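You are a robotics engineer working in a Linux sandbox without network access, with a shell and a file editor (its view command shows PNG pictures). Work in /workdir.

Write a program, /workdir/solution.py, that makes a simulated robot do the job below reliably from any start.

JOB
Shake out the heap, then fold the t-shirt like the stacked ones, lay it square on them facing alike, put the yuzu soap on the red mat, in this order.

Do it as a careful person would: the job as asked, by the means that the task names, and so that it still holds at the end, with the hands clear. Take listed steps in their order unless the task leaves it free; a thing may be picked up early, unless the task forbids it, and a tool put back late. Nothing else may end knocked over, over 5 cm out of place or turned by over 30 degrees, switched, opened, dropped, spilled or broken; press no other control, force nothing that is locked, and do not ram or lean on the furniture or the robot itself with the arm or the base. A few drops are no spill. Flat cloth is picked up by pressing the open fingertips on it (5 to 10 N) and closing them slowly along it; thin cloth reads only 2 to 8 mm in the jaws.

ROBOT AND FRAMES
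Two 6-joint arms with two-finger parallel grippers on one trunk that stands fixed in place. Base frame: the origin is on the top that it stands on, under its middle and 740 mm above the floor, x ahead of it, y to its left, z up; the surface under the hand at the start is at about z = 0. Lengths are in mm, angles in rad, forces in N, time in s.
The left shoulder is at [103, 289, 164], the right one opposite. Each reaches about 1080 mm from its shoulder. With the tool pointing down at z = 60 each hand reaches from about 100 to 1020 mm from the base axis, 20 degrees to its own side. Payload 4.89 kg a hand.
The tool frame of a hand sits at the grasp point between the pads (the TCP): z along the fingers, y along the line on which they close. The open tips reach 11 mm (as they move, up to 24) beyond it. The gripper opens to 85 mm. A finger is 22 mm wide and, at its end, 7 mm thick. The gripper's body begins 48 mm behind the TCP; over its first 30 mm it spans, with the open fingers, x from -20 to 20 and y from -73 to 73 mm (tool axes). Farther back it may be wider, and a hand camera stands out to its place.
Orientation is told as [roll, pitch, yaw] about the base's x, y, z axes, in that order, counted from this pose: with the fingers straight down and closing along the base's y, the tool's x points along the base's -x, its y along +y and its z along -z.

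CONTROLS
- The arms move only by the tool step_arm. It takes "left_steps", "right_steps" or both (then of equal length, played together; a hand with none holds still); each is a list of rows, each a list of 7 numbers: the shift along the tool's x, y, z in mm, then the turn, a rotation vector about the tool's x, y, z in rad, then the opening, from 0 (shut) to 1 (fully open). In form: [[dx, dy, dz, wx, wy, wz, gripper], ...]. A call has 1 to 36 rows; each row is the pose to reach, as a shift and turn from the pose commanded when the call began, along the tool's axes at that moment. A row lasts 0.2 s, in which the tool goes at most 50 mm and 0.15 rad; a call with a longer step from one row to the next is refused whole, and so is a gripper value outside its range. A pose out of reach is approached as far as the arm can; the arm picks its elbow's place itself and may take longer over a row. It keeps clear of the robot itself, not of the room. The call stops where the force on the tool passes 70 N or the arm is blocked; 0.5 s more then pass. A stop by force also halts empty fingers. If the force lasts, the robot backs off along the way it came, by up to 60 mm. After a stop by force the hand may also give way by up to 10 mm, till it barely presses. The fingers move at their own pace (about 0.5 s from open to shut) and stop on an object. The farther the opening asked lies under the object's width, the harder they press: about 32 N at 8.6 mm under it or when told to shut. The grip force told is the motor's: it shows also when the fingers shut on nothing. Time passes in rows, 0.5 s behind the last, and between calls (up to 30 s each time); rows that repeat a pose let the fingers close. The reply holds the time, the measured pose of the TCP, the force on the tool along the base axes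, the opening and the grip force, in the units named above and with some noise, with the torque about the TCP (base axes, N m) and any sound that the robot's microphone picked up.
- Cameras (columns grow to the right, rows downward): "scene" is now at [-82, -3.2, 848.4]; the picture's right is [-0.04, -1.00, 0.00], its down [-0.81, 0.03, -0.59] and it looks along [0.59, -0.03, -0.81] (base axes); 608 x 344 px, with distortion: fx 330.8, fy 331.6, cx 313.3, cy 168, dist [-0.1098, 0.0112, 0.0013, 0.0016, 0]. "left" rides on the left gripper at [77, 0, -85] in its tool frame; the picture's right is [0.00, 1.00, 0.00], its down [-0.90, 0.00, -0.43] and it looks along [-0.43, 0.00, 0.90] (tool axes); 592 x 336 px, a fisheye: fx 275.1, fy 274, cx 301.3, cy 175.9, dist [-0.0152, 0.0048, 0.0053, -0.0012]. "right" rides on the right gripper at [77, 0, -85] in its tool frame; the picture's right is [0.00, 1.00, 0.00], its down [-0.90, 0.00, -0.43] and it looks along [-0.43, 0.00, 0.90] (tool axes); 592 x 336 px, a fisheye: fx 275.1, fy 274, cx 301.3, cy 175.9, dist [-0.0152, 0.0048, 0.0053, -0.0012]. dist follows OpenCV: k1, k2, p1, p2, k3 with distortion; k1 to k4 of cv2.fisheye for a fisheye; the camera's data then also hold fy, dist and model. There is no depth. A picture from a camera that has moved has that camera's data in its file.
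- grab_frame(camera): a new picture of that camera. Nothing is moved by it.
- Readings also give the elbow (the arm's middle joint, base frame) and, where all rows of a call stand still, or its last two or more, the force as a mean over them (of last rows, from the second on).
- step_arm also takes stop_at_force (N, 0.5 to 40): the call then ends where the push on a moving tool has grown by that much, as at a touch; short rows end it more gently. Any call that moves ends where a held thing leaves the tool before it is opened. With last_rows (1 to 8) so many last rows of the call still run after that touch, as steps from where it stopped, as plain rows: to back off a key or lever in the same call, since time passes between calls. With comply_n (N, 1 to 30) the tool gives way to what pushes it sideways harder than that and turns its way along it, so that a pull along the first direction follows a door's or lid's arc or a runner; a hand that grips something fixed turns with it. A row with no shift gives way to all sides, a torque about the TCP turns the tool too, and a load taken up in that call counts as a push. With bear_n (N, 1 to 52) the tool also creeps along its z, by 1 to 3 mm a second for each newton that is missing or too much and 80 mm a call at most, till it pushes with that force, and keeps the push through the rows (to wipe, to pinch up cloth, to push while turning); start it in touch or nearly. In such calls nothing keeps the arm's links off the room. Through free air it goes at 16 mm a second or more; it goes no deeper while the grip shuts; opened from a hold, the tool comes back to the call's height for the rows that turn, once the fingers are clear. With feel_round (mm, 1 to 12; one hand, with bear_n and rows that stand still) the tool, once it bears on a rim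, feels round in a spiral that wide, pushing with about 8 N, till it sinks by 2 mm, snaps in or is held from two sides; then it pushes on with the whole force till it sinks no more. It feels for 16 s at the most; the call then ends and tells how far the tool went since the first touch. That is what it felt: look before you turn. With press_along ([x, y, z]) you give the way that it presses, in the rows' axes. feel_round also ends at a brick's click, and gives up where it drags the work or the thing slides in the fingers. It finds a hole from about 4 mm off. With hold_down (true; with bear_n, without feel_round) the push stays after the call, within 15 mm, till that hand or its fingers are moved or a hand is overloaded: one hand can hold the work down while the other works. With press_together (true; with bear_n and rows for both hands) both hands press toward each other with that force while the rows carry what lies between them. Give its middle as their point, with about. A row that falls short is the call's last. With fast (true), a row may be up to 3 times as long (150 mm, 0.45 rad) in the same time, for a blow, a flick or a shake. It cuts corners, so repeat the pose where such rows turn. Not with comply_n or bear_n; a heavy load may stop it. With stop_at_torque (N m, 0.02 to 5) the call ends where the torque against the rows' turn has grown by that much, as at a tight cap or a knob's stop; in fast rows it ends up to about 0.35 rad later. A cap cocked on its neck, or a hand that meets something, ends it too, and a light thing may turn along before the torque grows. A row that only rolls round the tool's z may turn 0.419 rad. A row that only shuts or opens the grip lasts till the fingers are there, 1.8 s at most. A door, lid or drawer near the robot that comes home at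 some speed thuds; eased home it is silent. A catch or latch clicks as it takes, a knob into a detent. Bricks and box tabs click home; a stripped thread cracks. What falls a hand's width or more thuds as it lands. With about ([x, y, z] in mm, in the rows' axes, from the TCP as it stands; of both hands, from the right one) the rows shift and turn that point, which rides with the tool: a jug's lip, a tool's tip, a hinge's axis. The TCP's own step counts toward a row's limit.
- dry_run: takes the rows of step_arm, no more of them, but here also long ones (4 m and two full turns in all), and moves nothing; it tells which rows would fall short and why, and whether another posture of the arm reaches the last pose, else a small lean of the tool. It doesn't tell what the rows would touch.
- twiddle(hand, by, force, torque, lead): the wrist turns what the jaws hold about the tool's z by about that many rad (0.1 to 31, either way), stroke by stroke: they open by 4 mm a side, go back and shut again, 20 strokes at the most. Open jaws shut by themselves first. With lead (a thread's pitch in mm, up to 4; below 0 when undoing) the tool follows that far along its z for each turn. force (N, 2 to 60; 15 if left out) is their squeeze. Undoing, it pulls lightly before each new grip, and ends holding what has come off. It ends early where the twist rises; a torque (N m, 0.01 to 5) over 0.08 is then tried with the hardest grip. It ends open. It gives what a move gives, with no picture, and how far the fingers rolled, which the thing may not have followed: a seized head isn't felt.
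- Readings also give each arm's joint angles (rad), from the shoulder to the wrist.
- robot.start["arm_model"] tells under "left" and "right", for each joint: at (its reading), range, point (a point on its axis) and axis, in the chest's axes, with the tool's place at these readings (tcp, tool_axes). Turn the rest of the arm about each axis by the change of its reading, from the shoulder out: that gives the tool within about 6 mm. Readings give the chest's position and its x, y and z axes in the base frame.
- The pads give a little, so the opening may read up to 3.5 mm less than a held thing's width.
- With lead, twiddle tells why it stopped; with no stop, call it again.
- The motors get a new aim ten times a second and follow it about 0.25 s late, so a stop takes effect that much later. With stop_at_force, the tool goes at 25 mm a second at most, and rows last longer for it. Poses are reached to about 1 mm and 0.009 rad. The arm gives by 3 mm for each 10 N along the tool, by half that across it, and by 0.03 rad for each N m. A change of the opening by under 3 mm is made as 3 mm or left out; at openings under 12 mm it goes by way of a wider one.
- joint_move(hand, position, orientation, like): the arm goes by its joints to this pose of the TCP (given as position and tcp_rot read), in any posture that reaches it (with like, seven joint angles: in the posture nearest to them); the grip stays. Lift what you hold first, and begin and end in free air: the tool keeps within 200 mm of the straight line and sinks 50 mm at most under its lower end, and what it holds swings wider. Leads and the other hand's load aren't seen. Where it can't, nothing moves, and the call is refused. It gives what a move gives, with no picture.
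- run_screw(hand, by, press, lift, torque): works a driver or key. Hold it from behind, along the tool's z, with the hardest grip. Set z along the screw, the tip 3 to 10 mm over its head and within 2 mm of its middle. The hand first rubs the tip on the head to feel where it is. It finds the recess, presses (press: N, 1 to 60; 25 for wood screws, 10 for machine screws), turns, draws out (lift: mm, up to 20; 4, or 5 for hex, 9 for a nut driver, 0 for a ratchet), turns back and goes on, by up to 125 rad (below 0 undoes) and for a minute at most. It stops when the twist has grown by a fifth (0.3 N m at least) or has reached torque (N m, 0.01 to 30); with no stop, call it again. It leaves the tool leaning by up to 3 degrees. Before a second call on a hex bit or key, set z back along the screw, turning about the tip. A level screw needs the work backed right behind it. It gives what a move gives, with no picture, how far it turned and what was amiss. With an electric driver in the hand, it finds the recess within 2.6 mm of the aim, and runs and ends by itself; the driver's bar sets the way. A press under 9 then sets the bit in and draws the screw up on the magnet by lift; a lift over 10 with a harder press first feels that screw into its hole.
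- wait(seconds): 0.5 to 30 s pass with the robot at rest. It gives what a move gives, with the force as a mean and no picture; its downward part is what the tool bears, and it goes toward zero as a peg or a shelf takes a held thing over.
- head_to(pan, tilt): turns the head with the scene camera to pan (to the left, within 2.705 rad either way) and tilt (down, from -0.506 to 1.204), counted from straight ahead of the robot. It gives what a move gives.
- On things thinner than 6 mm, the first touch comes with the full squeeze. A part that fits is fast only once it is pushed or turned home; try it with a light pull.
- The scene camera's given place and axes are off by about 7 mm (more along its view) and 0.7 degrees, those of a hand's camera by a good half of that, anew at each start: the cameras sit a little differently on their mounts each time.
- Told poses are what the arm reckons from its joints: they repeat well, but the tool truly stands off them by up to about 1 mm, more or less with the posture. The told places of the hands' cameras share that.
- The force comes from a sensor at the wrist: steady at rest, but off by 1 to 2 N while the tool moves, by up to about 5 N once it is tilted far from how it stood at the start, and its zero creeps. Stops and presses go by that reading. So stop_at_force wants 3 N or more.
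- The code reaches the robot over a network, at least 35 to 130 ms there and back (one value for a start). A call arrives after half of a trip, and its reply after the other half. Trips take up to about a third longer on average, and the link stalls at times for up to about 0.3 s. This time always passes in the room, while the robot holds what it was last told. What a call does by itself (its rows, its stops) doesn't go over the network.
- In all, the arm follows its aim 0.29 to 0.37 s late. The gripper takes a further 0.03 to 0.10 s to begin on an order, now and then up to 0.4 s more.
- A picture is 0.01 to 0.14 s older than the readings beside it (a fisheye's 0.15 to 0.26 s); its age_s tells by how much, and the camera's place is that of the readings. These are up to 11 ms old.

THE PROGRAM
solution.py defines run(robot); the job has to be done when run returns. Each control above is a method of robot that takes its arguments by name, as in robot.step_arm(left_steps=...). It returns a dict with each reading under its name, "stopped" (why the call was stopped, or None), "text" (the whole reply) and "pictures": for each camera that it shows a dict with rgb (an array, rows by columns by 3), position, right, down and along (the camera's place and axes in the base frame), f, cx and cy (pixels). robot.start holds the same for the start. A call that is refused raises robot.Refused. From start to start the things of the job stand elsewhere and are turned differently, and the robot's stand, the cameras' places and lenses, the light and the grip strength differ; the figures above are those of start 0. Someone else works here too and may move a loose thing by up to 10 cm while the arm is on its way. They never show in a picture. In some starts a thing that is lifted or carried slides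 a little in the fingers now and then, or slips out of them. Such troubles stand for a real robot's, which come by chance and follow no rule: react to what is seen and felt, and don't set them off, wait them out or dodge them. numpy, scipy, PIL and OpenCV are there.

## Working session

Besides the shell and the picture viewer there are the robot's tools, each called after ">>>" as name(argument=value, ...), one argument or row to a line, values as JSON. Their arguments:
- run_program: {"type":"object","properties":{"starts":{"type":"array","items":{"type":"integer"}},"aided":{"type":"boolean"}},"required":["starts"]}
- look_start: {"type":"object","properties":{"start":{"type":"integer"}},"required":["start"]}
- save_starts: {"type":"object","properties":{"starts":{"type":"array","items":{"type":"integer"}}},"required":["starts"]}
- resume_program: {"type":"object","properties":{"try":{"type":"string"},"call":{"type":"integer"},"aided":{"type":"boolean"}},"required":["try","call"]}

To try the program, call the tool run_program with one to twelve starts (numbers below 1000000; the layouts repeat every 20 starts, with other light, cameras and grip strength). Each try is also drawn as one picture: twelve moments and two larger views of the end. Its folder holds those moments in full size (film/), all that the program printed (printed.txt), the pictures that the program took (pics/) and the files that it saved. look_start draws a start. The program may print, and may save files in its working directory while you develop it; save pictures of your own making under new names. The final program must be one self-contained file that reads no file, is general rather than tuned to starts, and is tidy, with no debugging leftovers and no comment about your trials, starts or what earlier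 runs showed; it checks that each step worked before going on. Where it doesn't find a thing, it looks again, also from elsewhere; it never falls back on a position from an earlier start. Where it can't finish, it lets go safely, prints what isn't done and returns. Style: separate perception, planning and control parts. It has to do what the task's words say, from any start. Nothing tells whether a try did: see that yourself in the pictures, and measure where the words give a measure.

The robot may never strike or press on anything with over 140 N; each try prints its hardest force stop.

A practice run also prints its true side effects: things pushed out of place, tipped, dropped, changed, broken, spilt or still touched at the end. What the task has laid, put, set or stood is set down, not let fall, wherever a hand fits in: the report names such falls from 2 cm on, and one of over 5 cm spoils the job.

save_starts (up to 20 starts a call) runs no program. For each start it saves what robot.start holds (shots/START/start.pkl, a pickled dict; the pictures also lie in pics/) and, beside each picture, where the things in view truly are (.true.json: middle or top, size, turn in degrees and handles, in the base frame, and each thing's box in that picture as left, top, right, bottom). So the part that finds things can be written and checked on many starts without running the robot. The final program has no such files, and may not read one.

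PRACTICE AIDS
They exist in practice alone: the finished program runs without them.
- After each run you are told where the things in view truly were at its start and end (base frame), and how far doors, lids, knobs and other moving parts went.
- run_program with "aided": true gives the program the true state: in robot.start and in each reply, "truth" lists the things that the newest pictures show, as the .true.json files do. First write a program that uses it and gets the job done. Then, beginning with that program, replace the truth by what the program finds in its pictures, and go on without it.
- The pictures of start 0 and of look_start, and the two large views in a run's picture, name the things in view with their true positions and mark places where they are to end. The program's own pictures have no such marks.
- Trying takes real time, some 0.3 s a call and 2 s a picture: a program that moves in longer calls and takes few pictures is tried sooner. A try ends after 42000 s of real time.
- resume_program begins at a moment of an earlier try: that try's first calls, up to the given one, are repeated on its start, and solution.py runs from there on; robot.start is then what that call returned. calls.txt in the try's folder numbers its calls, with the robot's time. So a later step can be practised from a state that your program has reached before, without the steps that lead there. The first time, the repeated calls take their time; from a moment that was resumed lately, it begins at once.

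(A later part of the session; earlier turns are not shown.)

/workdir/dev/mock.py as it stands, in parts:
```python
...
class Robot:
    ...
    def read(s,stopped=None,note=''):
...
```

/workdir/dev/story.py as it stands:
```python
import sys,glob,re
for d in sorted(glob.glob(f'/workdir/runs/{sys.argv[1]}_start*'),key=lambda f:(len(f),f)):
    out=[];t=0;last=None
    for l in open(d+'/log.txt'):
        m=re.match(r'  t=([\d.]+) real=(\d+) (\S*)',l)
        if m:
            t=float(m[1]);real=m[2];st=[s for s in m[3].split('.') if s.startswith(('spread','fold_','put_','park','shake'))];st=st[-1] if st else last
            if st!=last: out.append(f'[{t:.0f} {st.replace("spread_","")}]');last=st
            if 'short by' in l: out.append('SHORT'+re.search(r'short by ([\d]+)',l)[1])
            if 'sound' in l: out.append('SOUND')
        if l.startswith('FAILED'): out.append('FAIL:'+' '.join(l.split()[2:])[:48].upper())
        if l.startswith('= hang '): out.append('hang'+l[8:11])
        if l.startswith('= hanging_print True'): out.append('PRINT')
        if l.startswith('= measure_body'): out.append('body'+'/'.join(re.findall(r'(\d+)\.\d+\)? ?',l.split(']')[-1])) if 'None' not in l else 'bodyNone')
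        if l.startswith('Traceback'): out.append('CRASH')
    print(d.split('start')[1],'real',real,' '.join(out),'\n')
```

>>> run_program(
  starts=[20,21,22,23,24,25,26,27,28,30,31,34],
  aided=true,
)

```text
start 20: the program ran to its end; ended at 263 s after 144 calls; force stops 0; side effects: none; picture: runs/011_start20/film.png
truly, at the start (base frame, mm): blue t-shirt middle [463.0, 106.0, 37.0], its own corners (two of the hem, then the upper outer ends) [[469.0, 179.0, 3.0], [484.0, 94.0, 20.0], [361.0, 94.0, 1.0], [541.0, 158.0, 1.0]], the middle of its top edge [412.0, 15.0, 3.0], 16% lying open; yuzu soap middle [684.0, 380.0, 12.0], turned -116.0 degrees; red mat top [531.0, -524.0, 6.0], turned -71.0 degrees; folded blue t-shirt middle [465.0, -356.0, 36.0], turned -70.0 degrees; folded blue t-shirt middle [478.0, -357.0, 15.0], turned -72.0 degrees
truly, at the end (base frame, mm): blue t-shirt middle [472.0, 147.0, 24.0], its own corners (two of the hem, then the upper outer ends) [[458.0, 63.0, 75.0], [456.0, 243.0, 60.0], [396.0, 281.0, 1.0], [428.0, 39.0, 1.0]], the middle of its top edge [479.0, 144.0, 6.0], 22% lying open; yuzu soap middle [160.0, -168.0, 12.0], turned -117.0 degrees; red mat top [531.0, -524.0, 6.0], turned -71.0 degrees
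Not done: shake out, fold and stack the t-shirt; put the soap on the mat. Reason: dev time limit.

start 21: the program ran to its end; ended at 234 s after 163 calls; force stops 0; side effects: none; picture: runs/011_start21/film.png
truly, at the start (base frame, mm): blue t-shirt middle [423.0, 113.0, 35.0], its own corners (two of the hem, then the upper outer ends) [[361.0, 92.0, 1.0], [415.0, 136.0, 1.0], [527.0, 96.0, 2.0], [444.0, 73.0, 1.0]], the middle of its top edge [437.0, 91.0, 77.0], 17% lying open; yuzu soap middle [659.0, 415.0, 12.0], turned -69.0 degrees; red mat top [458.0, -517.0, 6.0], turned -85.0 degrees; folded blue t-shirt middle [434.0, -338.0, 36.0], turned -83.0 degrees; folded blue t-shirt middle [448.0, -338.0, 15.0], turned -86.0 degrees; black guest tray middle [446.0, -394.0, 10.0], turned -85.0 degrees
truly, at the end (base frame, mm): blue t-shirt middle [417.0, -337.0, 59.0], its own corners (two of the hem, then the upper outer ends) [[524.0, -288.0, 54.0], [518.0, -386.0, 56.0], [423.0, -393.0, 55.0], [375.0, -267.0, 65.0]], the middle of its top edge [542.0, -337.0, 48.0], 30% lying open; yuzu soap middle [457.0, -520.0, 19.0], turned -174.0 degrees; red mat top [458.0, -517.0, 6.0], turned -85.0 degrees; black guest tray middle [446.0, -394.0, 10.0], turned -85.0 degrees; folded blue t-shirt middle [434.0, -338.0, 36.0], turned -83.0 degrees; folded blue t-shirt middle [448.0, -338.0, 15.0], turned -86.0 degrees

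start 22: the program ran to its end; ended at 248 s after 162 calls; force stops 0; side effects: none; picture: runs/011_start22/film.png
truly, at the start (base frame, mm): blue t-shirt middle [440.0, 164.0, 37.0], its own corners (two of the hem, then the upper outer ends) [[442.0, 237.0, 3.0], [462.0, 152.0, 20.0], [340.0, 145.0, 1.0], [516.0, 220.0, 1.0]], the middle of its top edge [395.0, 70.0, 3.0], 16% lying open; yuzu soap middle [656.0, 444.0, 12.0], turned -86.0 degrees; red mat top [416.0, -522.0, 6.0], turned -108.0 degrees; folded blue t-shirt middle [465.0, -348.0, 36.0], turned -107.0 degrees
truly, at the end (base frame, mm): blue t-shirt middle [441.0, 156.0, 33.0], its own corners (two of the hem, then the upper outer ends) [[379.0, 216.0, 2.0], [411.0, 150.0, 1.0], [445.0, 151.0, 49.0], [457.0, 158.0, 4.0]], the middle of its top edge [561.0, 120.0, 10.0], 16% lying open; yuzu soap middle [159.0, -166.0, 12.0], turned -117.0 degrees; red mat top [416.0, -522.0, 6.0], turned -108.0 degrees
Not done: shake out, fold and stack the t-shirt; put the soap on the mat. Reason: the shirt did not lie square on the stack.

start 23: the program ran to its end; ended at 224 s after 163 calls; force stops 0; side effects: none; picture: runs/011_start23/film.png
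truly, at the start (base frame, mm): blue t-shirt middle [429.0, 141.0, 35.0], its own corners (two of the hem, then the upper outer ends) [[370.0, 113.0, 1.0], [419.0, 162.0, 1.0], [535.0, 134.0, 2.0], [455.0, 102.0, 1.0]], the middle of its top edge [445.0, 120.0, 77.0], 17% lying open; yuzu soap middle [532.0, 392.0, 12.0], turned -115.0 degrees; red mat top [516.0, -540.0, 6.0], turned -86.0 degrees; folded blue t-shirt middle [496.0, -361.0, 36.0], turned -85.0 degrees; folded blue t-shirt middle [508.0, -366.0, 15.0], turned -87.0 degrees; black guest tray middle [507.0, -417.0, 10.0], turned -86.0 degrees
truly, at the end (base frame, mm): blue t-shirt middle [479.0, -368.0, 59.0], its own corners (two of the hem, then the upper outer ends) [[599.0, -303.0, 55.0], [593.0, -409.0, 66.0], [444.0, -407.0, 51.0], [469.0, -382.0, 51.0]], the middle of its top edge [608.0, -349.0, 50.0], 30% lying open; yuzu soap middle [516.0, -545.0, 19.0], turned -176.0 degrees; red mat top [516.0, -540.0, 6.0], turned -86.0 degrees; black guest tray middle [507.0, -417.0, 10.0], turned -86.0 degrees; folded blue t-shirt middle [496.0, -361.0, 36.0], turned -85.0 degrees; folded blue t-shirt middle [508.0, -366.0, 15.0], turned -87.0 degrees

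start 24: the program ran to its end; ended at 262 s after 136 calls; force stops 0; side effects: none; picture: runs/011_start24/film.png
truly, at the start (base frame, mm): blue t-shirt middle [479.0, 107.0, 37.0], its own corners (two of the hem, then the upper outer ends) [[490.0, 180.0, 3.0], [499.0, 93.0, 20.0], [377.0, 102.0, 1.0], [561.0, 154.0, 1.0]], the middle of its top edge [423.0, 20.0, 3.0], 16% lying open; yuzu soap middle [659.0, 296.0, 12.0], turned -72.0 degrees; red mat top [426.0, -498.0, 6.0], turned -112.0 degrees; folded blue t-shirt middle [486.0, -328.0, 36.0], turned -110.0 degrees; folded blue t-shirt middle [492.0, -342.0, 15.0], turned -113.0 degrees; black guest tray middle [471.0, -384.0, 10.0], turned -112.0 degrees
truly, at the end (base frame, mm): blue t-shirt middle [420.0, 100.0, 17.0], its own corners (two of the hem, then the upper outer ends) [[397.0, 275.0, 21.0], [446.0, 266.0, 2.0], [476.0, -84.0, 1.0], [393.0, 107.0, 1.0]], the middle of its top edge [421.0, -56.0, 3.0], 28% lying open; yuzu soap middle [159.0, -167.0, 12.0], turned -117.0 degrees; red mat top [426.0, -498.0, 6.0], turned -112.0 degrees
Not done: shake out, fold and stack the t-shirt; put the soap on the mat. Reason: dev time limit.

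start 25: the program ran to its end; ended at 302 s after 193 calls; force stops 0; side effects: none; picture: runs/011_start25/film.png
truly, at the start (base frame, mm): blue t-shirt middle [466.0, 144.0, 37.0], its own corners (two of the hem, then the upper outer ends) [[472.0, 217.0, 3.0], [487.0, 131.0, 20.0], [365.0, 131.0, 1.0], [544.0, 197.0, 1.0]], the middle of its top edge [416.0, 53.0, 3.0], 16% lying open; yuzu soap middle [606.0, 447.0, 12.0], turned -102.0 degrees; red mat top [507.0, -486.0, 6.0], turned -76.0 degrees; folded blue t-shirt middle [457.0, -312.0, 36.0], turned -75.0 degrees; folded blue t-shirt middle [471.0, -311.0, 15.0], turned -78.0 degrees
truly, at the end (base frame, mm): blue t-shirt middle [452.0, -326.0, 58.0], its own corners (two of the hem, then the upper outer ends) [[525.0, -250.0, 50.0], [576.0, -348.0, 51.0], [454.0, -338.0, 56.0], [471.0, -346.0, 60.0]], the middle of its top edge [566.0, -271.0, 48.0], 30% lying open; yuzu soap middle [514.0, -493.0, 19.0], turned -165.0 degrees; red mat top [507.0, -486.0, 6.0], turned -76.0 degrees; black guest tray middle [478.0, -366.0, 10.0], turned -76.0 degrees; folded blue t-shirt middle [457.0, -313.0, 36.0], turned -75.0 degrees; folded blue t-shirt middle [471.0, -311.0, 15.0], turned -78.0 degrees

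start 26: the program ran to its end; ended at 223 s after 149 calls; force stops 0; side effects: none; picture: runs/011_start26/film.png
truly, at the start (base frame, mm): blue t-shirt middle [450.0, 167.0, 35.0], its own corners (two of the hem, then the upper outer ends) [[509.0, 195.0, 1.0], [461.0, 146.0, 1.0], [345.0, 174.0, 2.0], [424.0, 206.0, 1.0]], the middle of its top edge [434.0, 188.0, 77.0], 17% lying open; yuzu soap middle [560.0, 326.0, 12.0], turned -123.0 degrees; red mat top [504.0, -557.0, 6.0], turned -96.0 degrees
truly, at the end (base frame, mm): blue t-shirt middle [471.0, 124.0, 28.0], its own corners (two of the hem, then the upper outer ends) [[554.0, 260.0, 33.0], [537.0, 89.0, 53.0], [492.0, 144.0, 35.0], [488.0, 148.0, 23.0]], the middle of its top edge [478.0, 111.0, 89.0], 17% lying open; yuzu soap middle [161.0, -168.0, 12.0], turned -117.0 degrees; red mat top [504.0, -557.0, 6.0], turned -96.0 degrees
Not done: shake out, fold and stack the t-shirt; put the soap on the mat. Reason: the jaws did not get hold of the cloth.

start 27: the program ran to its end; ended at 249 s after 172 calls; force stops 0; side effects: none; picture: runs/011_start27/film.png
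truly, at the start (base frame, mm): blue t-shirt middle [450.0, 121.0, 35.0], its own corners (two of the hem, then the upper outer ends) [[512.0, 140.0, 1.0], [457.0, 98.0, 1.0], [346.0, 143.0, 2.0], [430.0, 163.0, 1.0]], the middle of its top edge [437.0, 144.0, 77.0], 17% lying open; yuzu soap middle [569.0, 341.0, 12.0], turned -132.0 degrees; red mat top [441.0, -550.0, 6.0], turned -81.0 degrees; folded blue t-shirt middle [406.0, -374.0, 36.0], turned -80.0 degrees; folded blue t-shirt middle [420.0, -373.0, 15.0], turned -82.0 degrees
truly, at the end (base frame, mm): blue t-shirt middle [396.0, -371.0, 58.0], its own corners (two of the hem, then the upper outer ends) [[507.0, -312.0, 59.0], [514.0, -412.0, 54.0], [408.0, -364.0, 51.0], [360.0, -348.0, 52.0]], the middle of its top edge [522.0, -354.0, 49.0], 31% lying open; yuzu soap middle [442.0, -554.0, 19.0], turned -172.0 degrees; red mat top [441.0, -550.0, 6.0], turned -81.0 degrees; black guest tray middle [422.0, -429.0, 10.0], turned -81.0 degrees; folded blue t-shirt middle [406.0, -374.0, 36.0], turned -80.0 degrees; folded blue t-shirt middle [420.0, -373.0, 15.0], turned -82.0 degrees

start 28: the program ran to its end; ended at 285 s after 192 calls; force stops 0; side effects: none; picture: runs/011_start28/film.png
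truly, at the start (base frame, mm): blue t-shirt middle [399.0, 155.0, 37.0], its own corners (two of the hem, then the upper outer ends) [[397.0, 82.0, 3.0], [377.0, 166.0, 20.0], [499.0, 174.0, 1.0], [324.0, 98.0, 1.0]], the middle of its top edge [444.0, 249.0, 3.0], 17% lying open; yuzu soap middle [619.0, 490.0, 12.0], turned -106.0 degrees; red mat top [544.0, -523.0, 6.0], turned -65.0 degrees; folded blue t-shirt middle [460.0, -364.0, 36.0], turned -63.0 degrees; folded blue t-shirt middle [473.0, -365.0, 15.0], turned -66.0 degrees
truly, at the end (base frame, mm): blue t-shirt middle [439.0, -383.0, 58.0], its own corners (two of the hem, then the upper outer ends) [[523.0, -284.0, 61.0], [567.0, -354.0, 64.0], [410.0, -410.0, 51.0], [412.0, -374.0, 51.0]], the middle of its top edge [556.0, -338.0, 63.0], 30% lying open; yuzu soap middle [542.0, -527.0, 19.0], turned -155.0 degrees; red mat top [544.0, -523.0, 6.0], turned -65.0 degrees; black guest tray middle [491.0, -412.0, 10.0], turned -65.0 degrees; folded blue t-shirt middle [460.0, -364.0, 36.0], turned -63.0 degrees; folded blue t-shirt middle [473.0, -365.0, 15.0], turned -66.0 degrees

start 30: the program ran to its end; ended at 246 s after 160 calls; force stops 0; side effects: none; picture: runs/011_start30/film.png
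truly, at the start (base frame, mm): blue t-shirt middle [468.0, 129.0, 37.0], its own corners (two of the hem, then the upper outer ends) [[476.0, 202.0, 3.0], [490.0, 116.0, 20.0], [367.0, 118.0, 1.0], [548.0, 180.0, 1.0]], the middle of its top edge [417.0, 39.0, 3.0], 16% lying open; yuzu soap middle [609.0, 393.0, 12.0], turned -85.0 degrees; red mat top [492.0, -516.0, 6.0], turned -97.0 degrees; folded blue t-shirt middle [507.0, -336.0, 36.0], turned -96.0 degrees; folded blue t-shirt middle [516.0, -348.0, 15.0], turned -98.0 degrees
truly, at the end (base frame, mm): blue t-shirt middle [450.0, 145.0, 31.0], its own corners (two of the hem, then the upper outer ends) [[397.0, 207.0, 2.0], [438.0, 163.0, 2.0], [460.0, 142.0, 41.0], [462.0, 130.0, 7.0]], the middle of its top edge [564.0, 133.0, 18.0], 16% lying open; yuzu soap middle [162.0, -169.0, 12.0], turned -117.0 degrees; red mat top [492.0, -516.0, 6.0], turned -97.0 degrees
Not done: shake out, fold and stack the t-shirt; put the soap on the mat. Reason: the shirt did not lie square on the stack.

start 31: the program ran to its end; ended at 247 s after 162 calls; force stops 0; side effects: none; picture: runs/011_start31/film.png
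truly, at the start (base frame, mm): blue t-shirt middle [384.0, 138.0, 35.0], its own corners (two of the hem, then the upper outer ends) [[326.0, 109.0, 1.0], [373.0, 160.0, 1.0], [490.0, 136.0, 2.0], [411.0, 101.0, 1.0]], the middle of its top edge [401.0, 118.0, 77.0], 17% lying open; yuzu soap middle [511.0, 541.0, 12.0], turned -98.0 degrees; red mat top [477.0, -473.0, 6.0], turned -89.0 degrees; folded blue t-shirt middle [467.0, -293.0, 36.0], turned -88.0 degrees; folded blue t-shirt middle [477.0, -303.0, 15.0], turned -91.0 degrees; black guest tray middle [475.0, -350.0, 10.0], turned -89.0 degrees
truly, at the end (base frame, mm): blue t-shirt middle [458.0, 155.0, 29.0], its own corners (two of the hem, then the upper outer ends) [[377.0, 168.0, 2.0], [380.0, 123.0, 2.0], [496.0, 78.0, 2.0], [457.0, 142.0, 1.0]], the middle of its top edge [550.0, 184.0, 9.0], 19% lying open; yuzu soap middle [161.0, -170.0, 12.0], turned -117.0 degrees; red mat top [477.0, -473.0, 6.0], turned -89.0 degrees
Not done: shake out, fold and stack the t-shirt; put the soap on the mat. Reason: the shirt did not lie square on the stack.

start 34: the program ran to its end; ended at 264 s after 146 calls; force stops 0; side effects: none; picture: runs/011_start34/film.png
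truly, at the start (base frame, mm): blue t-shirt middle [446.0, 82.0, 35.0], its own corners (two of the hem, then the upper outer ends) [[508.0, 100.0, 1.0], [452.0, 59.0, 1.0], [343.0, 106.0, 2.0], [426.0, 124.0, 1.0]], the middle of its top edge [433.0, 105.0, 77.0], 17% lying open; yuzu soap middle [564.0, 404.0, 12.0], turned -82.0 degrees; folded blue t-shirt middle [385.0, -454.0, 36.0], turned -114.0 degrees; folded blue t-shirt middle [390.0, -465.0, 15.0], turned -117.0 degrees
truly, at the end (base frame, mm): blue t-shirt middle [431.0, 105.0, 21.0], its own corners (two of the hem, then the upper outer ends) [[453.0, -49.0, 43.0], [415.0, 220.0, 50.0], [442.0, 310.0, 1.0], [468.0, -92.0, 2.0]], the middle of its top edge [452.0, 115.0, 2.0], 27% lying open; yuzu soap middle [159.0, -167.0, 12.0], turned -117.0 degrees
Not done: shake out, fold and stack the t-shirt; put the soap on the mat. Reason: dev time limit.
```

```bash
cd /workdir/dev; mv old/solution010.py old/solution011.py; python3 - <<'P'
t=open('story.py').read()
t=t.replace("        if l.startswith('Traceback')","        if l.startswith('= fit_lay'): out.append('m'+l[12:15])\n        if l.startswith('Traceback')").replace("'park','shake')","'park','shake','check','take_b')")
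open('story.py','w').write(t)
P
python3 story.py 011; set -f; python3 pv.py a.png 3 1.05 '011_*/*check_pile*'
```

```text
20 real 3477 [9 park_soap] [36 shake_out] [39 across] hang526 [92 further] m.94 [97 by_sleeves] hang513 [120 further] m.95 [123 by_hem] hang329 PRINT SHORT60 FAIL:A HAND DID NOT GET WHERE IT WAS SENT [139 put_down] [150 shake_out] [152 across] hang560 [209 further] m.97 [213 by_sleeves] hang517 [234 further] m.96 [237 by_hem] hang325 PRINT SHORT56 FAIL:A HAND DID NOT GET WHERE IT WAS SENT [253 put_down] 

21 real 2561 [7 park_soap] [33 shake_out] [35 across] hang569 [84 further] m.98 [87 by_sleeves] hang512 [109 further] m.96 [112 by_hem] hang330 [135 fold_sides] body483/343/7 [166 fold_in_half] body484/215/22 [184 put_on_stack] body255/229/9 [209 check_pile] [212 put_soap_on_mat] 

22 real 3287 [7 park_soap] [34 shake_out] [37 across] hang545 [87 further] m.92 [90 across] hang513 [129 further] m.95 [132 by_hem] hang343 [154 fold_sides] body465/345/5 [183 fold_in_half] body469/217/12 [200 put_on_stack] body242/227/17 [224 check_pile] [233 take_back] FAIL:THE SHIRT DID NOT LIE SQUARE ON THE STACK [237 put_down] FAIL:SHIRT DID NOT LIE SQUARE ON THE STACK 

23 real 2510 [6 park_soap] [32 shake_out] [34 across] hang561 [82 further] m.96 [85 by_sleeves] hang507 [106 further] m.96 [109 by_hem] hang327 [130 fold_sides] body478/347/5 [158 fold_in_half] body481/215/5 [177 put_on_stack] body247/227/15 [201 check_pile] [203 put_soap_on_mat] 

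24 real 3493 [6 park_soap] [31 shake_out] [34 across] hang528 [83 further] m.94 [85 across] hang475 [121 further] m.86 [124 across] hang536 [159 further] m.96 [161 across] hang506 [200 further] m.82 [202 across] hang531 [237 further] m.92 [239 across] 

25 real 3576 [8 park_soap] [36 shake_out] [39 across] hang518 [90 further] m.76 [92 shake_out] [94 across] hang552 [152 further] m.96 [156 by_sleeves] hang479 [179 further] m.96 [182 by_hem] hang332 [205 fold_sides] body484/345/2 [236 fold_in_half] body486/215/7 [253 put_on_stack] body249/227/7 [278 check_pile] [281 put_soap_on_mat] 

26 real 2940 [9 park_soap] [36 shake_out] [39 across] hang551 [88 further] m.96 [91 by_sleeves] hang485 [114 further] m.93 [117 by_hem] hang334 [139 fold_sides] body466/340/5 [171 fold_in_half] body468/217/20 [188 put_on_stack] body234/228/19 FAIL:THE JAWS DID NOT GET HOLD OF THE CLOTH [213 put_down] FAIL:JAWS DID NOT GET HOLD OF THE CLOTH 

27 real 3121 [9 park_soap] [37 shake_out] [40 across] hang544 [91 further] m.96 [94 by_sleeves] hang496 [116 further] m.96 [119 by_hem] hang335 [141 fold_sides] body474/345/5 [170 fold_in_half] body477/217/12 [187 put_on_stack] body247/240/15 [224 check_pile] [227 put_soap_on_mat] 

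28 real 3411 [7 park_soap] FAIL:STOPPED IN ROW 18 (LEFT HAND): THE HELD THING LE [48 shake_out] [50 across] hang451 [100 further] m.97 [102 across] hang565 [139 further] m.96 [142 by_sleeves] hang517 [164 further] m.96 [167 by_hem] hang333 [189 fold_sides] body475/342/5 [219 fold_in_half] body478/207/7 [236 put_on_stack] body237/222/10 [260 check_pile] [263 put_soap_on_mat] 

30 real 3294 [9 park_soap] [35 shake_out] [38 across] hang502 [88 further] m.92 [91 by_sleeves] hang483 [117 further] m.97 [120 by_hem] hang334 [142 fold_sides] body486/345/9 [173 fold_in_half] body488/212/9 [191 put_on_stack] body236/232/7 [222 check_pile] [230 take_back] FAIL:THE SHIRT DID NOT LIE SQUARE ON THE STACK [235 put_down] FAIL:SHIRT DID NOT LIE SQUARE ON THE STACK 

31 real 3305 [6 park_soap] [34 shake_out] [36 across] hang509 [86 further] m.95 [89 by_sleeves] hang522 [111 further] m.95 [114 by_hem] hang329 [136 fold_sides] body469/332/5 [165 fold_in_half] body472/222/22 [183 put_on_stack] body239/238/9 [214 check_pile] [230 take_back] FAIL:THE SHIRT DID NOT LIE SQUARE ON THE STACK [234 put_down] FAIL:SHIRT DID NOT LIE SQUARE ON THE STACK 

34 real 3516 [9 park_soap] [37 shake_out] [40 across] hang522 [91 further] m.94 [95 across] hang508 [132 further] m.97 [135 by_hem] hang342 PRINT SHORT60 FAIL:A HAND DID NOT GET WHERE IT WAS SENT [150 put_down] [162 shake_out] [164 across] hang452 [213 further] m.90 [216 across] hang519 [253 further] m.95 [256 by_hem] 
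```

View /workdir/dev/a.png

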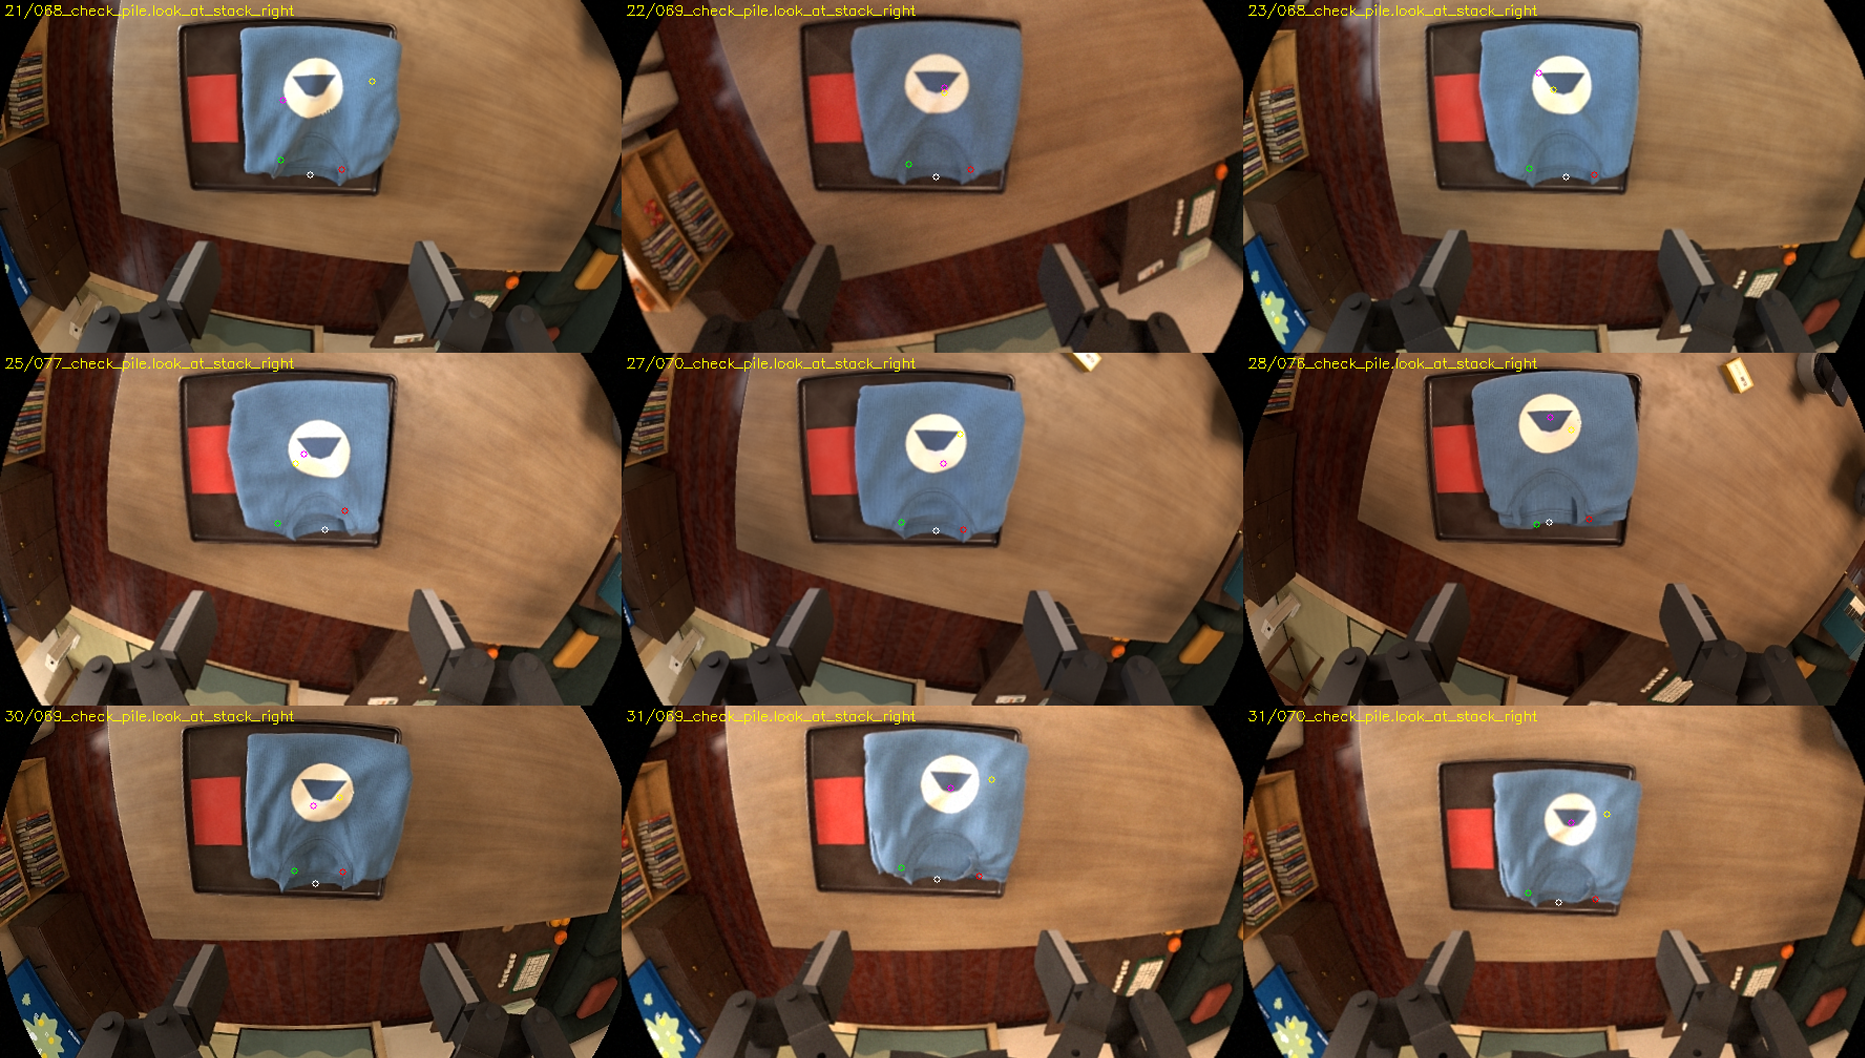

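```bash
cd /workdir/dev; grep -h -B2 "FAILED.*did not get where" ../runs/011_*/log.txt | cut -c1-520; for s in 21 22 23 25 26 27 28 30 31; do echo == $s; sed -n '/put_on_stack.look_at_shirt/,/put_soap/p' ../runs/011_start$s/log.txt | grep "put_on_stack.pinch l\|tip_h\|refit\|FAILED\|find_stack" | sed 's/.*pinch l/l/' | grep -v "w[56][0-9]\." | tr '\n' ';' | sed 's/= tip_height/t/g; s/= refit/\n/g' | cut -c1-400; echo; done
```

```text
= hanging_print True
  t=137.1 real=1622 spread_further.spread_by_hem l:[620. 172. 449.] F[-2. -0. -0.] w2.6 r:[290. 170. 510.] F[ 3.  0. -1.] w3.2  right hand out of reach, approached as far as the arm can: row 9 (row 9: the arm would meet the other arm; short by 60.0 mm and 0.035 rad)
FAILED spread_further.spread_by_hem a hand did not get where it was sent
--
= hanging_print True
  t=251.2 real=3339 spread_further.spread_by_hem l:[617. 171. 452.] F[-2. -0. -0.] w2.9 r:[293. 171. 506.] F[ 2.  0. -1.] w2.9  right hand out of reach, approached as far as the arm can: row 9 (row 9: the arm would meet the other arm; short by 56.0 mm and 0.035 rad)
FAILED spread_further.spread_by_hem a hand did not get where it was sent
--
= hanging_print True
  t=148.7 real=1834 spread_further.spread_by_hem l:[626. 171. 451.] F[-2.  0.  0.] w2.4 r:[284. 170. 511.] F[ 2. -0. -1.] w3.3  right hand out of reach, approached as far as the arm can: row 9 (row 9: the arm would meet the other arm; short by 60.0 mm and 0.052 rad)
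FAILED spread_further.spread_by_hem a hand did not get where it was sent
== 21

 [642.62 196.7 ] -> [  8.48 -16.26];
 [671.38  -1.81] -> [-12.43  -3.6 ];t 6.83;t 7.13;l:[660. 181.  30.] F[ 0. -0.  3.] w7.6 r:[667.  -5.  30.] F[1. 0. 3.] w8.4 ;= find_stack (([ 434.16 -333.68] [1.  0.1] 267.02 258.36) [ 401.1  -350.38]);

== 22

 [639.6  176.57] -> [1.12 9.05];
 [652.04  -6.92] -> [-7.88  3.08];t 6.38;t 5.88;l:[651. 186.  31.] F[ 2. -0.  5.] w7.2 r:[654.  -3.  30.] F[2. 1. 4.] w7.6 ;= find_stack (([ 459.18 -357.94] [ 0.96 -0.29] 268.54 265.12) [ 426.05 -346.75]);FAILED take_back the shirt did not lie square on the stack;FAILED  the shirt did not lie square on the stack;

== 23

 [649.51 174.04] -> [-9.46  0.03];
 [652.02 -14.01] -> [-11.13   3.29];t 6.98;t 6.98;l:[649. 174.  32.] F[ 2. -0.  4.] w6.5 r:[650. -10.  32.] F[3. 2. 5.] w7.2 ;= find_stack (([ 499.5 -370.6] [0.99 0.12] 276.13 252.11) [ 461.84 -369.79]);

== 25

 [662.02 191.51] -> [-13.98  -7.48];
 [657.01  -1.56] -> [-13.97  -5.52];t 5.98;t 6.88;l:[656. 184.  30.] F[1. 1. 3.] w7.2 r:[652.  -7.  30.] F[2. 1. 2.] w7.2 ;= find_stack (([ 471.22 -327.23] [0.96 0.28] 267.66 254.97) [ 444.17 -315.96]);

== 26

 [674.61 168.48] -> [8.78 9.19];
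 [651.6  -19.32] -> [-7.12  4.84];t 5.78;t 6.78;l:[693. 178.  28.] F[ 0. -1.  2.] w4.8 r:[654. -15.  30.] F[ 2. -1.  4.] w6.7 ;
 [683.39 177.67] -> [-16.59   3.03];t 5.78;l:[675. 180.  29.] F[ 1. -1.  2.] w4.4 r:[653. -15.  30.] F[ 2. -1.  4.] w6.7 ;
 [666.8 180.7] -> [-14.5    1.62];t 5.78;l:[660. 181.  28.] F[ 1. -0.  1.] w4.1 r:[653. -15.  30.] F[ 2. -1.  4.] w6.7 ;FAILED put_on_stack.pinch the jaws did not get hold of the cloth;FAILED  the jaws did not get hold of the cloth;

== 27

 [649.92 181.53] -> [-2.99 -4.48];
 [650.01 -23.91] -> [-1.58  7.99];t 6.23;t 7.13;l:[656. 177.  30.] F[ 2. -1.  5.] w6.0 r:[657. -16.  31.] F[1. 1. 4.] w4.4 ;
 [648.43 -15.92] -> [-4.48 -4.01];t 7.03;l:[656. 177.  30.] F[ 2. -1.  5.] w6.0 r:[653. -20.  30.] F[1. 1. 3.] w5.2 ;
 [643.95 -19.93] -> [-14.98  -1.1 ];t 5.93;l:[656. 177.  30.] F[ 1. -1.  5.] w6.0 r:[638. -20.  30.] F[1. 0. 4.] w6.4 ;= find_stack (([ 414.63 -372.82] [0.99 0.12] 267.43 264.34) [ 382.07 -380.25]);

== 28

 [651.7  178.59] -> [-12.35   5.06];
 [651.69  -9.07] -> [-8.28 10.96];t 6.28;t 6.28;l:[647. 183.  30.] F[ 1. -0.  2.] w6.0 r:[653.   2.  30.] F[2. 0. 3.] w6.8 ;= find_stack (([ 454.64 -374.18] [0.85 0.53] 264.58 255.83) [ 419.83 -407.38]);

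== 30

 [659.84 183.99] -> [-13.45 -14.96];
 [670.02 -11.5 ] -> [-17.76  -0.84];t 6.73;t 7.03;l:[655. 169.  30.] F[1. 1. 4.] w8.1 r:[660. -11.  31.] F[ 0. -0.  4.] w4.9 ;
 [652.26 -12.34] -> [-13.47  -2.38];t 6.73;l:[655. 169.  30.] F[1. 1. 4.] w8.1 r:[647. -13.  31.] F[ 0. -0.  5.] w6.5 ;= find_stack (([ 516.41 -327.03] [ 0.99 -0.1 ] 267.78 263.19) [ 476.52 -332.5 ]);FAILED take_back the shirt did not lie square on the stack;FAILED  the shirt did not lie square on the stack;

== 31

 [625.17 211.65] -> [8.71 2.42];
 [625.18  11.42] -> [13.25  4.84];t 6.28;t 5.98;l:[642. 214.  31.] F[ 2. -1.  5.] w6.4 r:[648.  17.  30.] F[2. 0. 4.] w3.5 ;
 [638.43  16.26] -> [-19.74  -1.27];t 5.18;l:[642. 214.  31.] F[ 2. -0.  5.] w6.4 r:[628.  16.  29.] F[2. 0. 3.] w7.2 ;= find_stack None;= find_stack (([ 464.71 -289.  ] [1.   0.04] 262.59 258.21) [ 417.78 -295.29]);FAILED take_back the shirt did not lie square on the stack;FAILED  the shirt did not lie square on the stack;
```

```bash
cd /workdir/dev; wc -l src/*; cat build.sh; cat src/a_base.py
```

```text
  152 src/a_base.py
  230 src/b_see.py
  233 src/c_plan.py
  180 src/d_control.py
  382 src/e_job.py
   74 src/x_dev.py
 1251 total
# build.sh final | build.sh dev 'dict(...)'
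cd /workdir
python3 - "$@" <<'P'
import pickle,sys
t=''.join(open('dev/src/'+f+'.py').read() for f in 'a_base b_see c_plan d_control e_job'.split())
if sys.argv[1]=='dev':
    S={};import os
    for i in sorted(map(int,os.listdir('shots'))):
        s=pickle.load(open(f'shots/{i}/start.pkl','rb'));S[i]=s['left_position']+s['right_position']
    t+=open('dev/src/x_dev.py').read().replace('%STARTS%',str(S)).replace('%SETTINGS%',sys.argv[2])
open('solution.py','w').write(t)
P
"""Shakes out a heaped t-shirt, folds it like the stacked ones, lays it on them and puts the soap on the mat.

The parts are geometry, perception (pictures to measures), planning (measures to hand paths),
control (hand paths to robot calls) and the job, which strings them together and checks each step.
Lengths are in mm, angles in rad, and places in the base frame.
"""
from collections import namedtuple

import cv2
import numpy as np
from scipy import ndimage
from scipy.spatial.transform import Rotation

LEFT, RIGHT = HANDS = ("left", "right")
OTHER = {LEFT: RIGHT, RIGHT: LEFT}
SIDE = {LEFT: 1.0, RIGHT: -1.0}


class Failed(Exception):
    """A step did not work; the message says what was seen or felt."""


# ---------------------------------------------------------------- geometry

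def vec(*values):
    return np.array(values, float)


def norm(v):
    return np.linalg.norm(v, axis=-1)


def unit(v):
    return np.asarray(v, float) / max(norm(v), 1e-9)


def heading(angle):
    return vec(np.cos(angle), np.sin(angle))


def angle_of(v):
    return float(np.arctan2(v[1], v[0]))


def left_of(v):
    return vec(-v[1], v[0])


def wrap(angle, period=2 * np.pi):
    return (angle + period / 2) % period - period / 2


def at(xy, z):
    return vec(xy[0], xy[1], z)


AHEAD, LEFTWARD = vec(1, 0), vec(0, 1)
FULL_OPENING, FINGER_WIDTH, FINGER_THICKNESS, PAD_LENGTH = 85.0, 22.0, 7.0, 37.0


def tip_reach(opening):
    """How far the fingertips reach beyond the TCP at this opening."""
    return np.sqrt(57.15 ** 2 - (opening / 2 - 5) ** 2) - 33.0


class Box(namedtuple("Box", "centre axis length width")):
    """A rectangle on the table; its length runs along the unit vector axis."""

    @classmethod
    def around(cls, points):
        """The smallest rectangle around the points, with the longer side as its length."""
        a, b, c, _ = cv2.boxPoints(cv2.minAreaRect(points.astype(np.float32))).astype(float)
        short, long = sorted((b - a, c - b), key=norm)
        return cls((a + c) / 2, unit(long), norm(long), norm(short))

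    def point(self, along=0.0, across=0.0):
        return self.centre + along * self.axis + across * left_of(self.axis)

    def local(self, points):
        """Points as (along, across) from the centre."""
        return (points - self.centre) @ np.stack([self.axis, left_of(self.axis)], -1)

    def corners(self, margin=0.0):
        return np.array([self.point(i * (self.length / 2 + margin), j * (self.width / 2 + margin))
                         for i, j in ((1, 1), (-1, 1), (-1, -1), (1, -1))])


class Grid:
    """Square cells on the table; the array axes are the base's x and y."""

    def __init__(self, low, high, cell):
        self.low, self.cell = np.asarray(low, float), cell
        axes = [np.arange(a, b, cell) for a, b in zip(self.low, high)]
        self.points = np.stack(np.meshgrid(*axes, indexing="ij"), -1)
        self.shape = self.points.shape[:2]

    def lifted(self, z):
        return np.dstack([self.points, np.full(self.shape, float(z))])

    def sample(self, image, points):
        index = (np.asarray(points, float) - self.low) / self.cell
        values = ndimage.map_coordinates(image.astype(np.float32), index.reshape(-1, 2).T, order=1, mode="nearest")
        return values.reshape(index.shape[:-1])

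    def fill(self, polygon):
        mask = np.zeros(self.shape, np.uint8)
        index = (np.asarray(polygon) - self.low)[:, ::-1] / self.cell
        cv2.fillPoly(mask, [np.round(index * 8).astype(np.int32)], 1, shift=3)
        return mask > 0

    def hull(self, mask):
        return self.fill(cv2.convexHull(self.points[mask].astype(np.float32))[:, 0])

    def outline(self, mask):
        """The outer edge of a region, as points in their order."""
        found, _ = cv2.findContours(mask.astype(np.uint8), cv2.RETR_EXTERNAL, cv2.CHAIN_APPROX_NONE)
        return max(found, key=len)[:, 0, ::-1] * self.cell + self.low

    def area(self, mask):
        return float(mask.sum()) * self.cell ** 2

    def regions(self, mask, least):
        """The connected parts of a mask that cover at least so many square mm, largest first."""
        labels, count = ndimage.label(mask)
        areas = np.bincount(labels.ravel(), minlength=count + 1)[1:] * self.cell ** 2
        return [labels == i + 1 for i in np.argsort(-areas) if areas[i] >= least]


def camera_axes(picture):
    return np.array([picture["right"], picture["down"], picture["along"]], float)


def project(picture, points):
    """Pixels at which base-frame points show in a picture; far outside it where they can't."""
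    x, y, z = np.moveaxis((np.asarray(points, float) - picture["position"]) @ camera_axes(picture).T, -1, 0)
    k = picture["dist"]
    if picture["model"] == "fisheye":
        radius = np.hypot(x, y) + 1e-9
        slant = np.arctan2(radius, z)
        scale = slant * np.polyval([k[3], k[2], k[1], k[0], 1.0], slant ** 2) / radius
        u, v, inside = x * scale, y * scale, slant < 1.0
    else:
        x, y = x / np.maximum(z, 1e-3), y / np.maximum(z, 1e-3)
        r2 = x * x + y * y
        scale = np.polyval([k[4], k[1], k[0], 1.0], r2)
        u = x * scale + 2 * k[2] * x * y + k[3] * (r2 + 2 * x * x)
        v = y * scale + 2 * k[3] * x * y + k[2] * (r2 + 2 * y * y)
        inside = r2 < 2.6
    pixels = np.stack([picture["cx"] + picture["f"] * u, picture["cy"] + picture["fy"] * v], -1)
    return np.where(inside[..., None], pixels, -1000.0)
```

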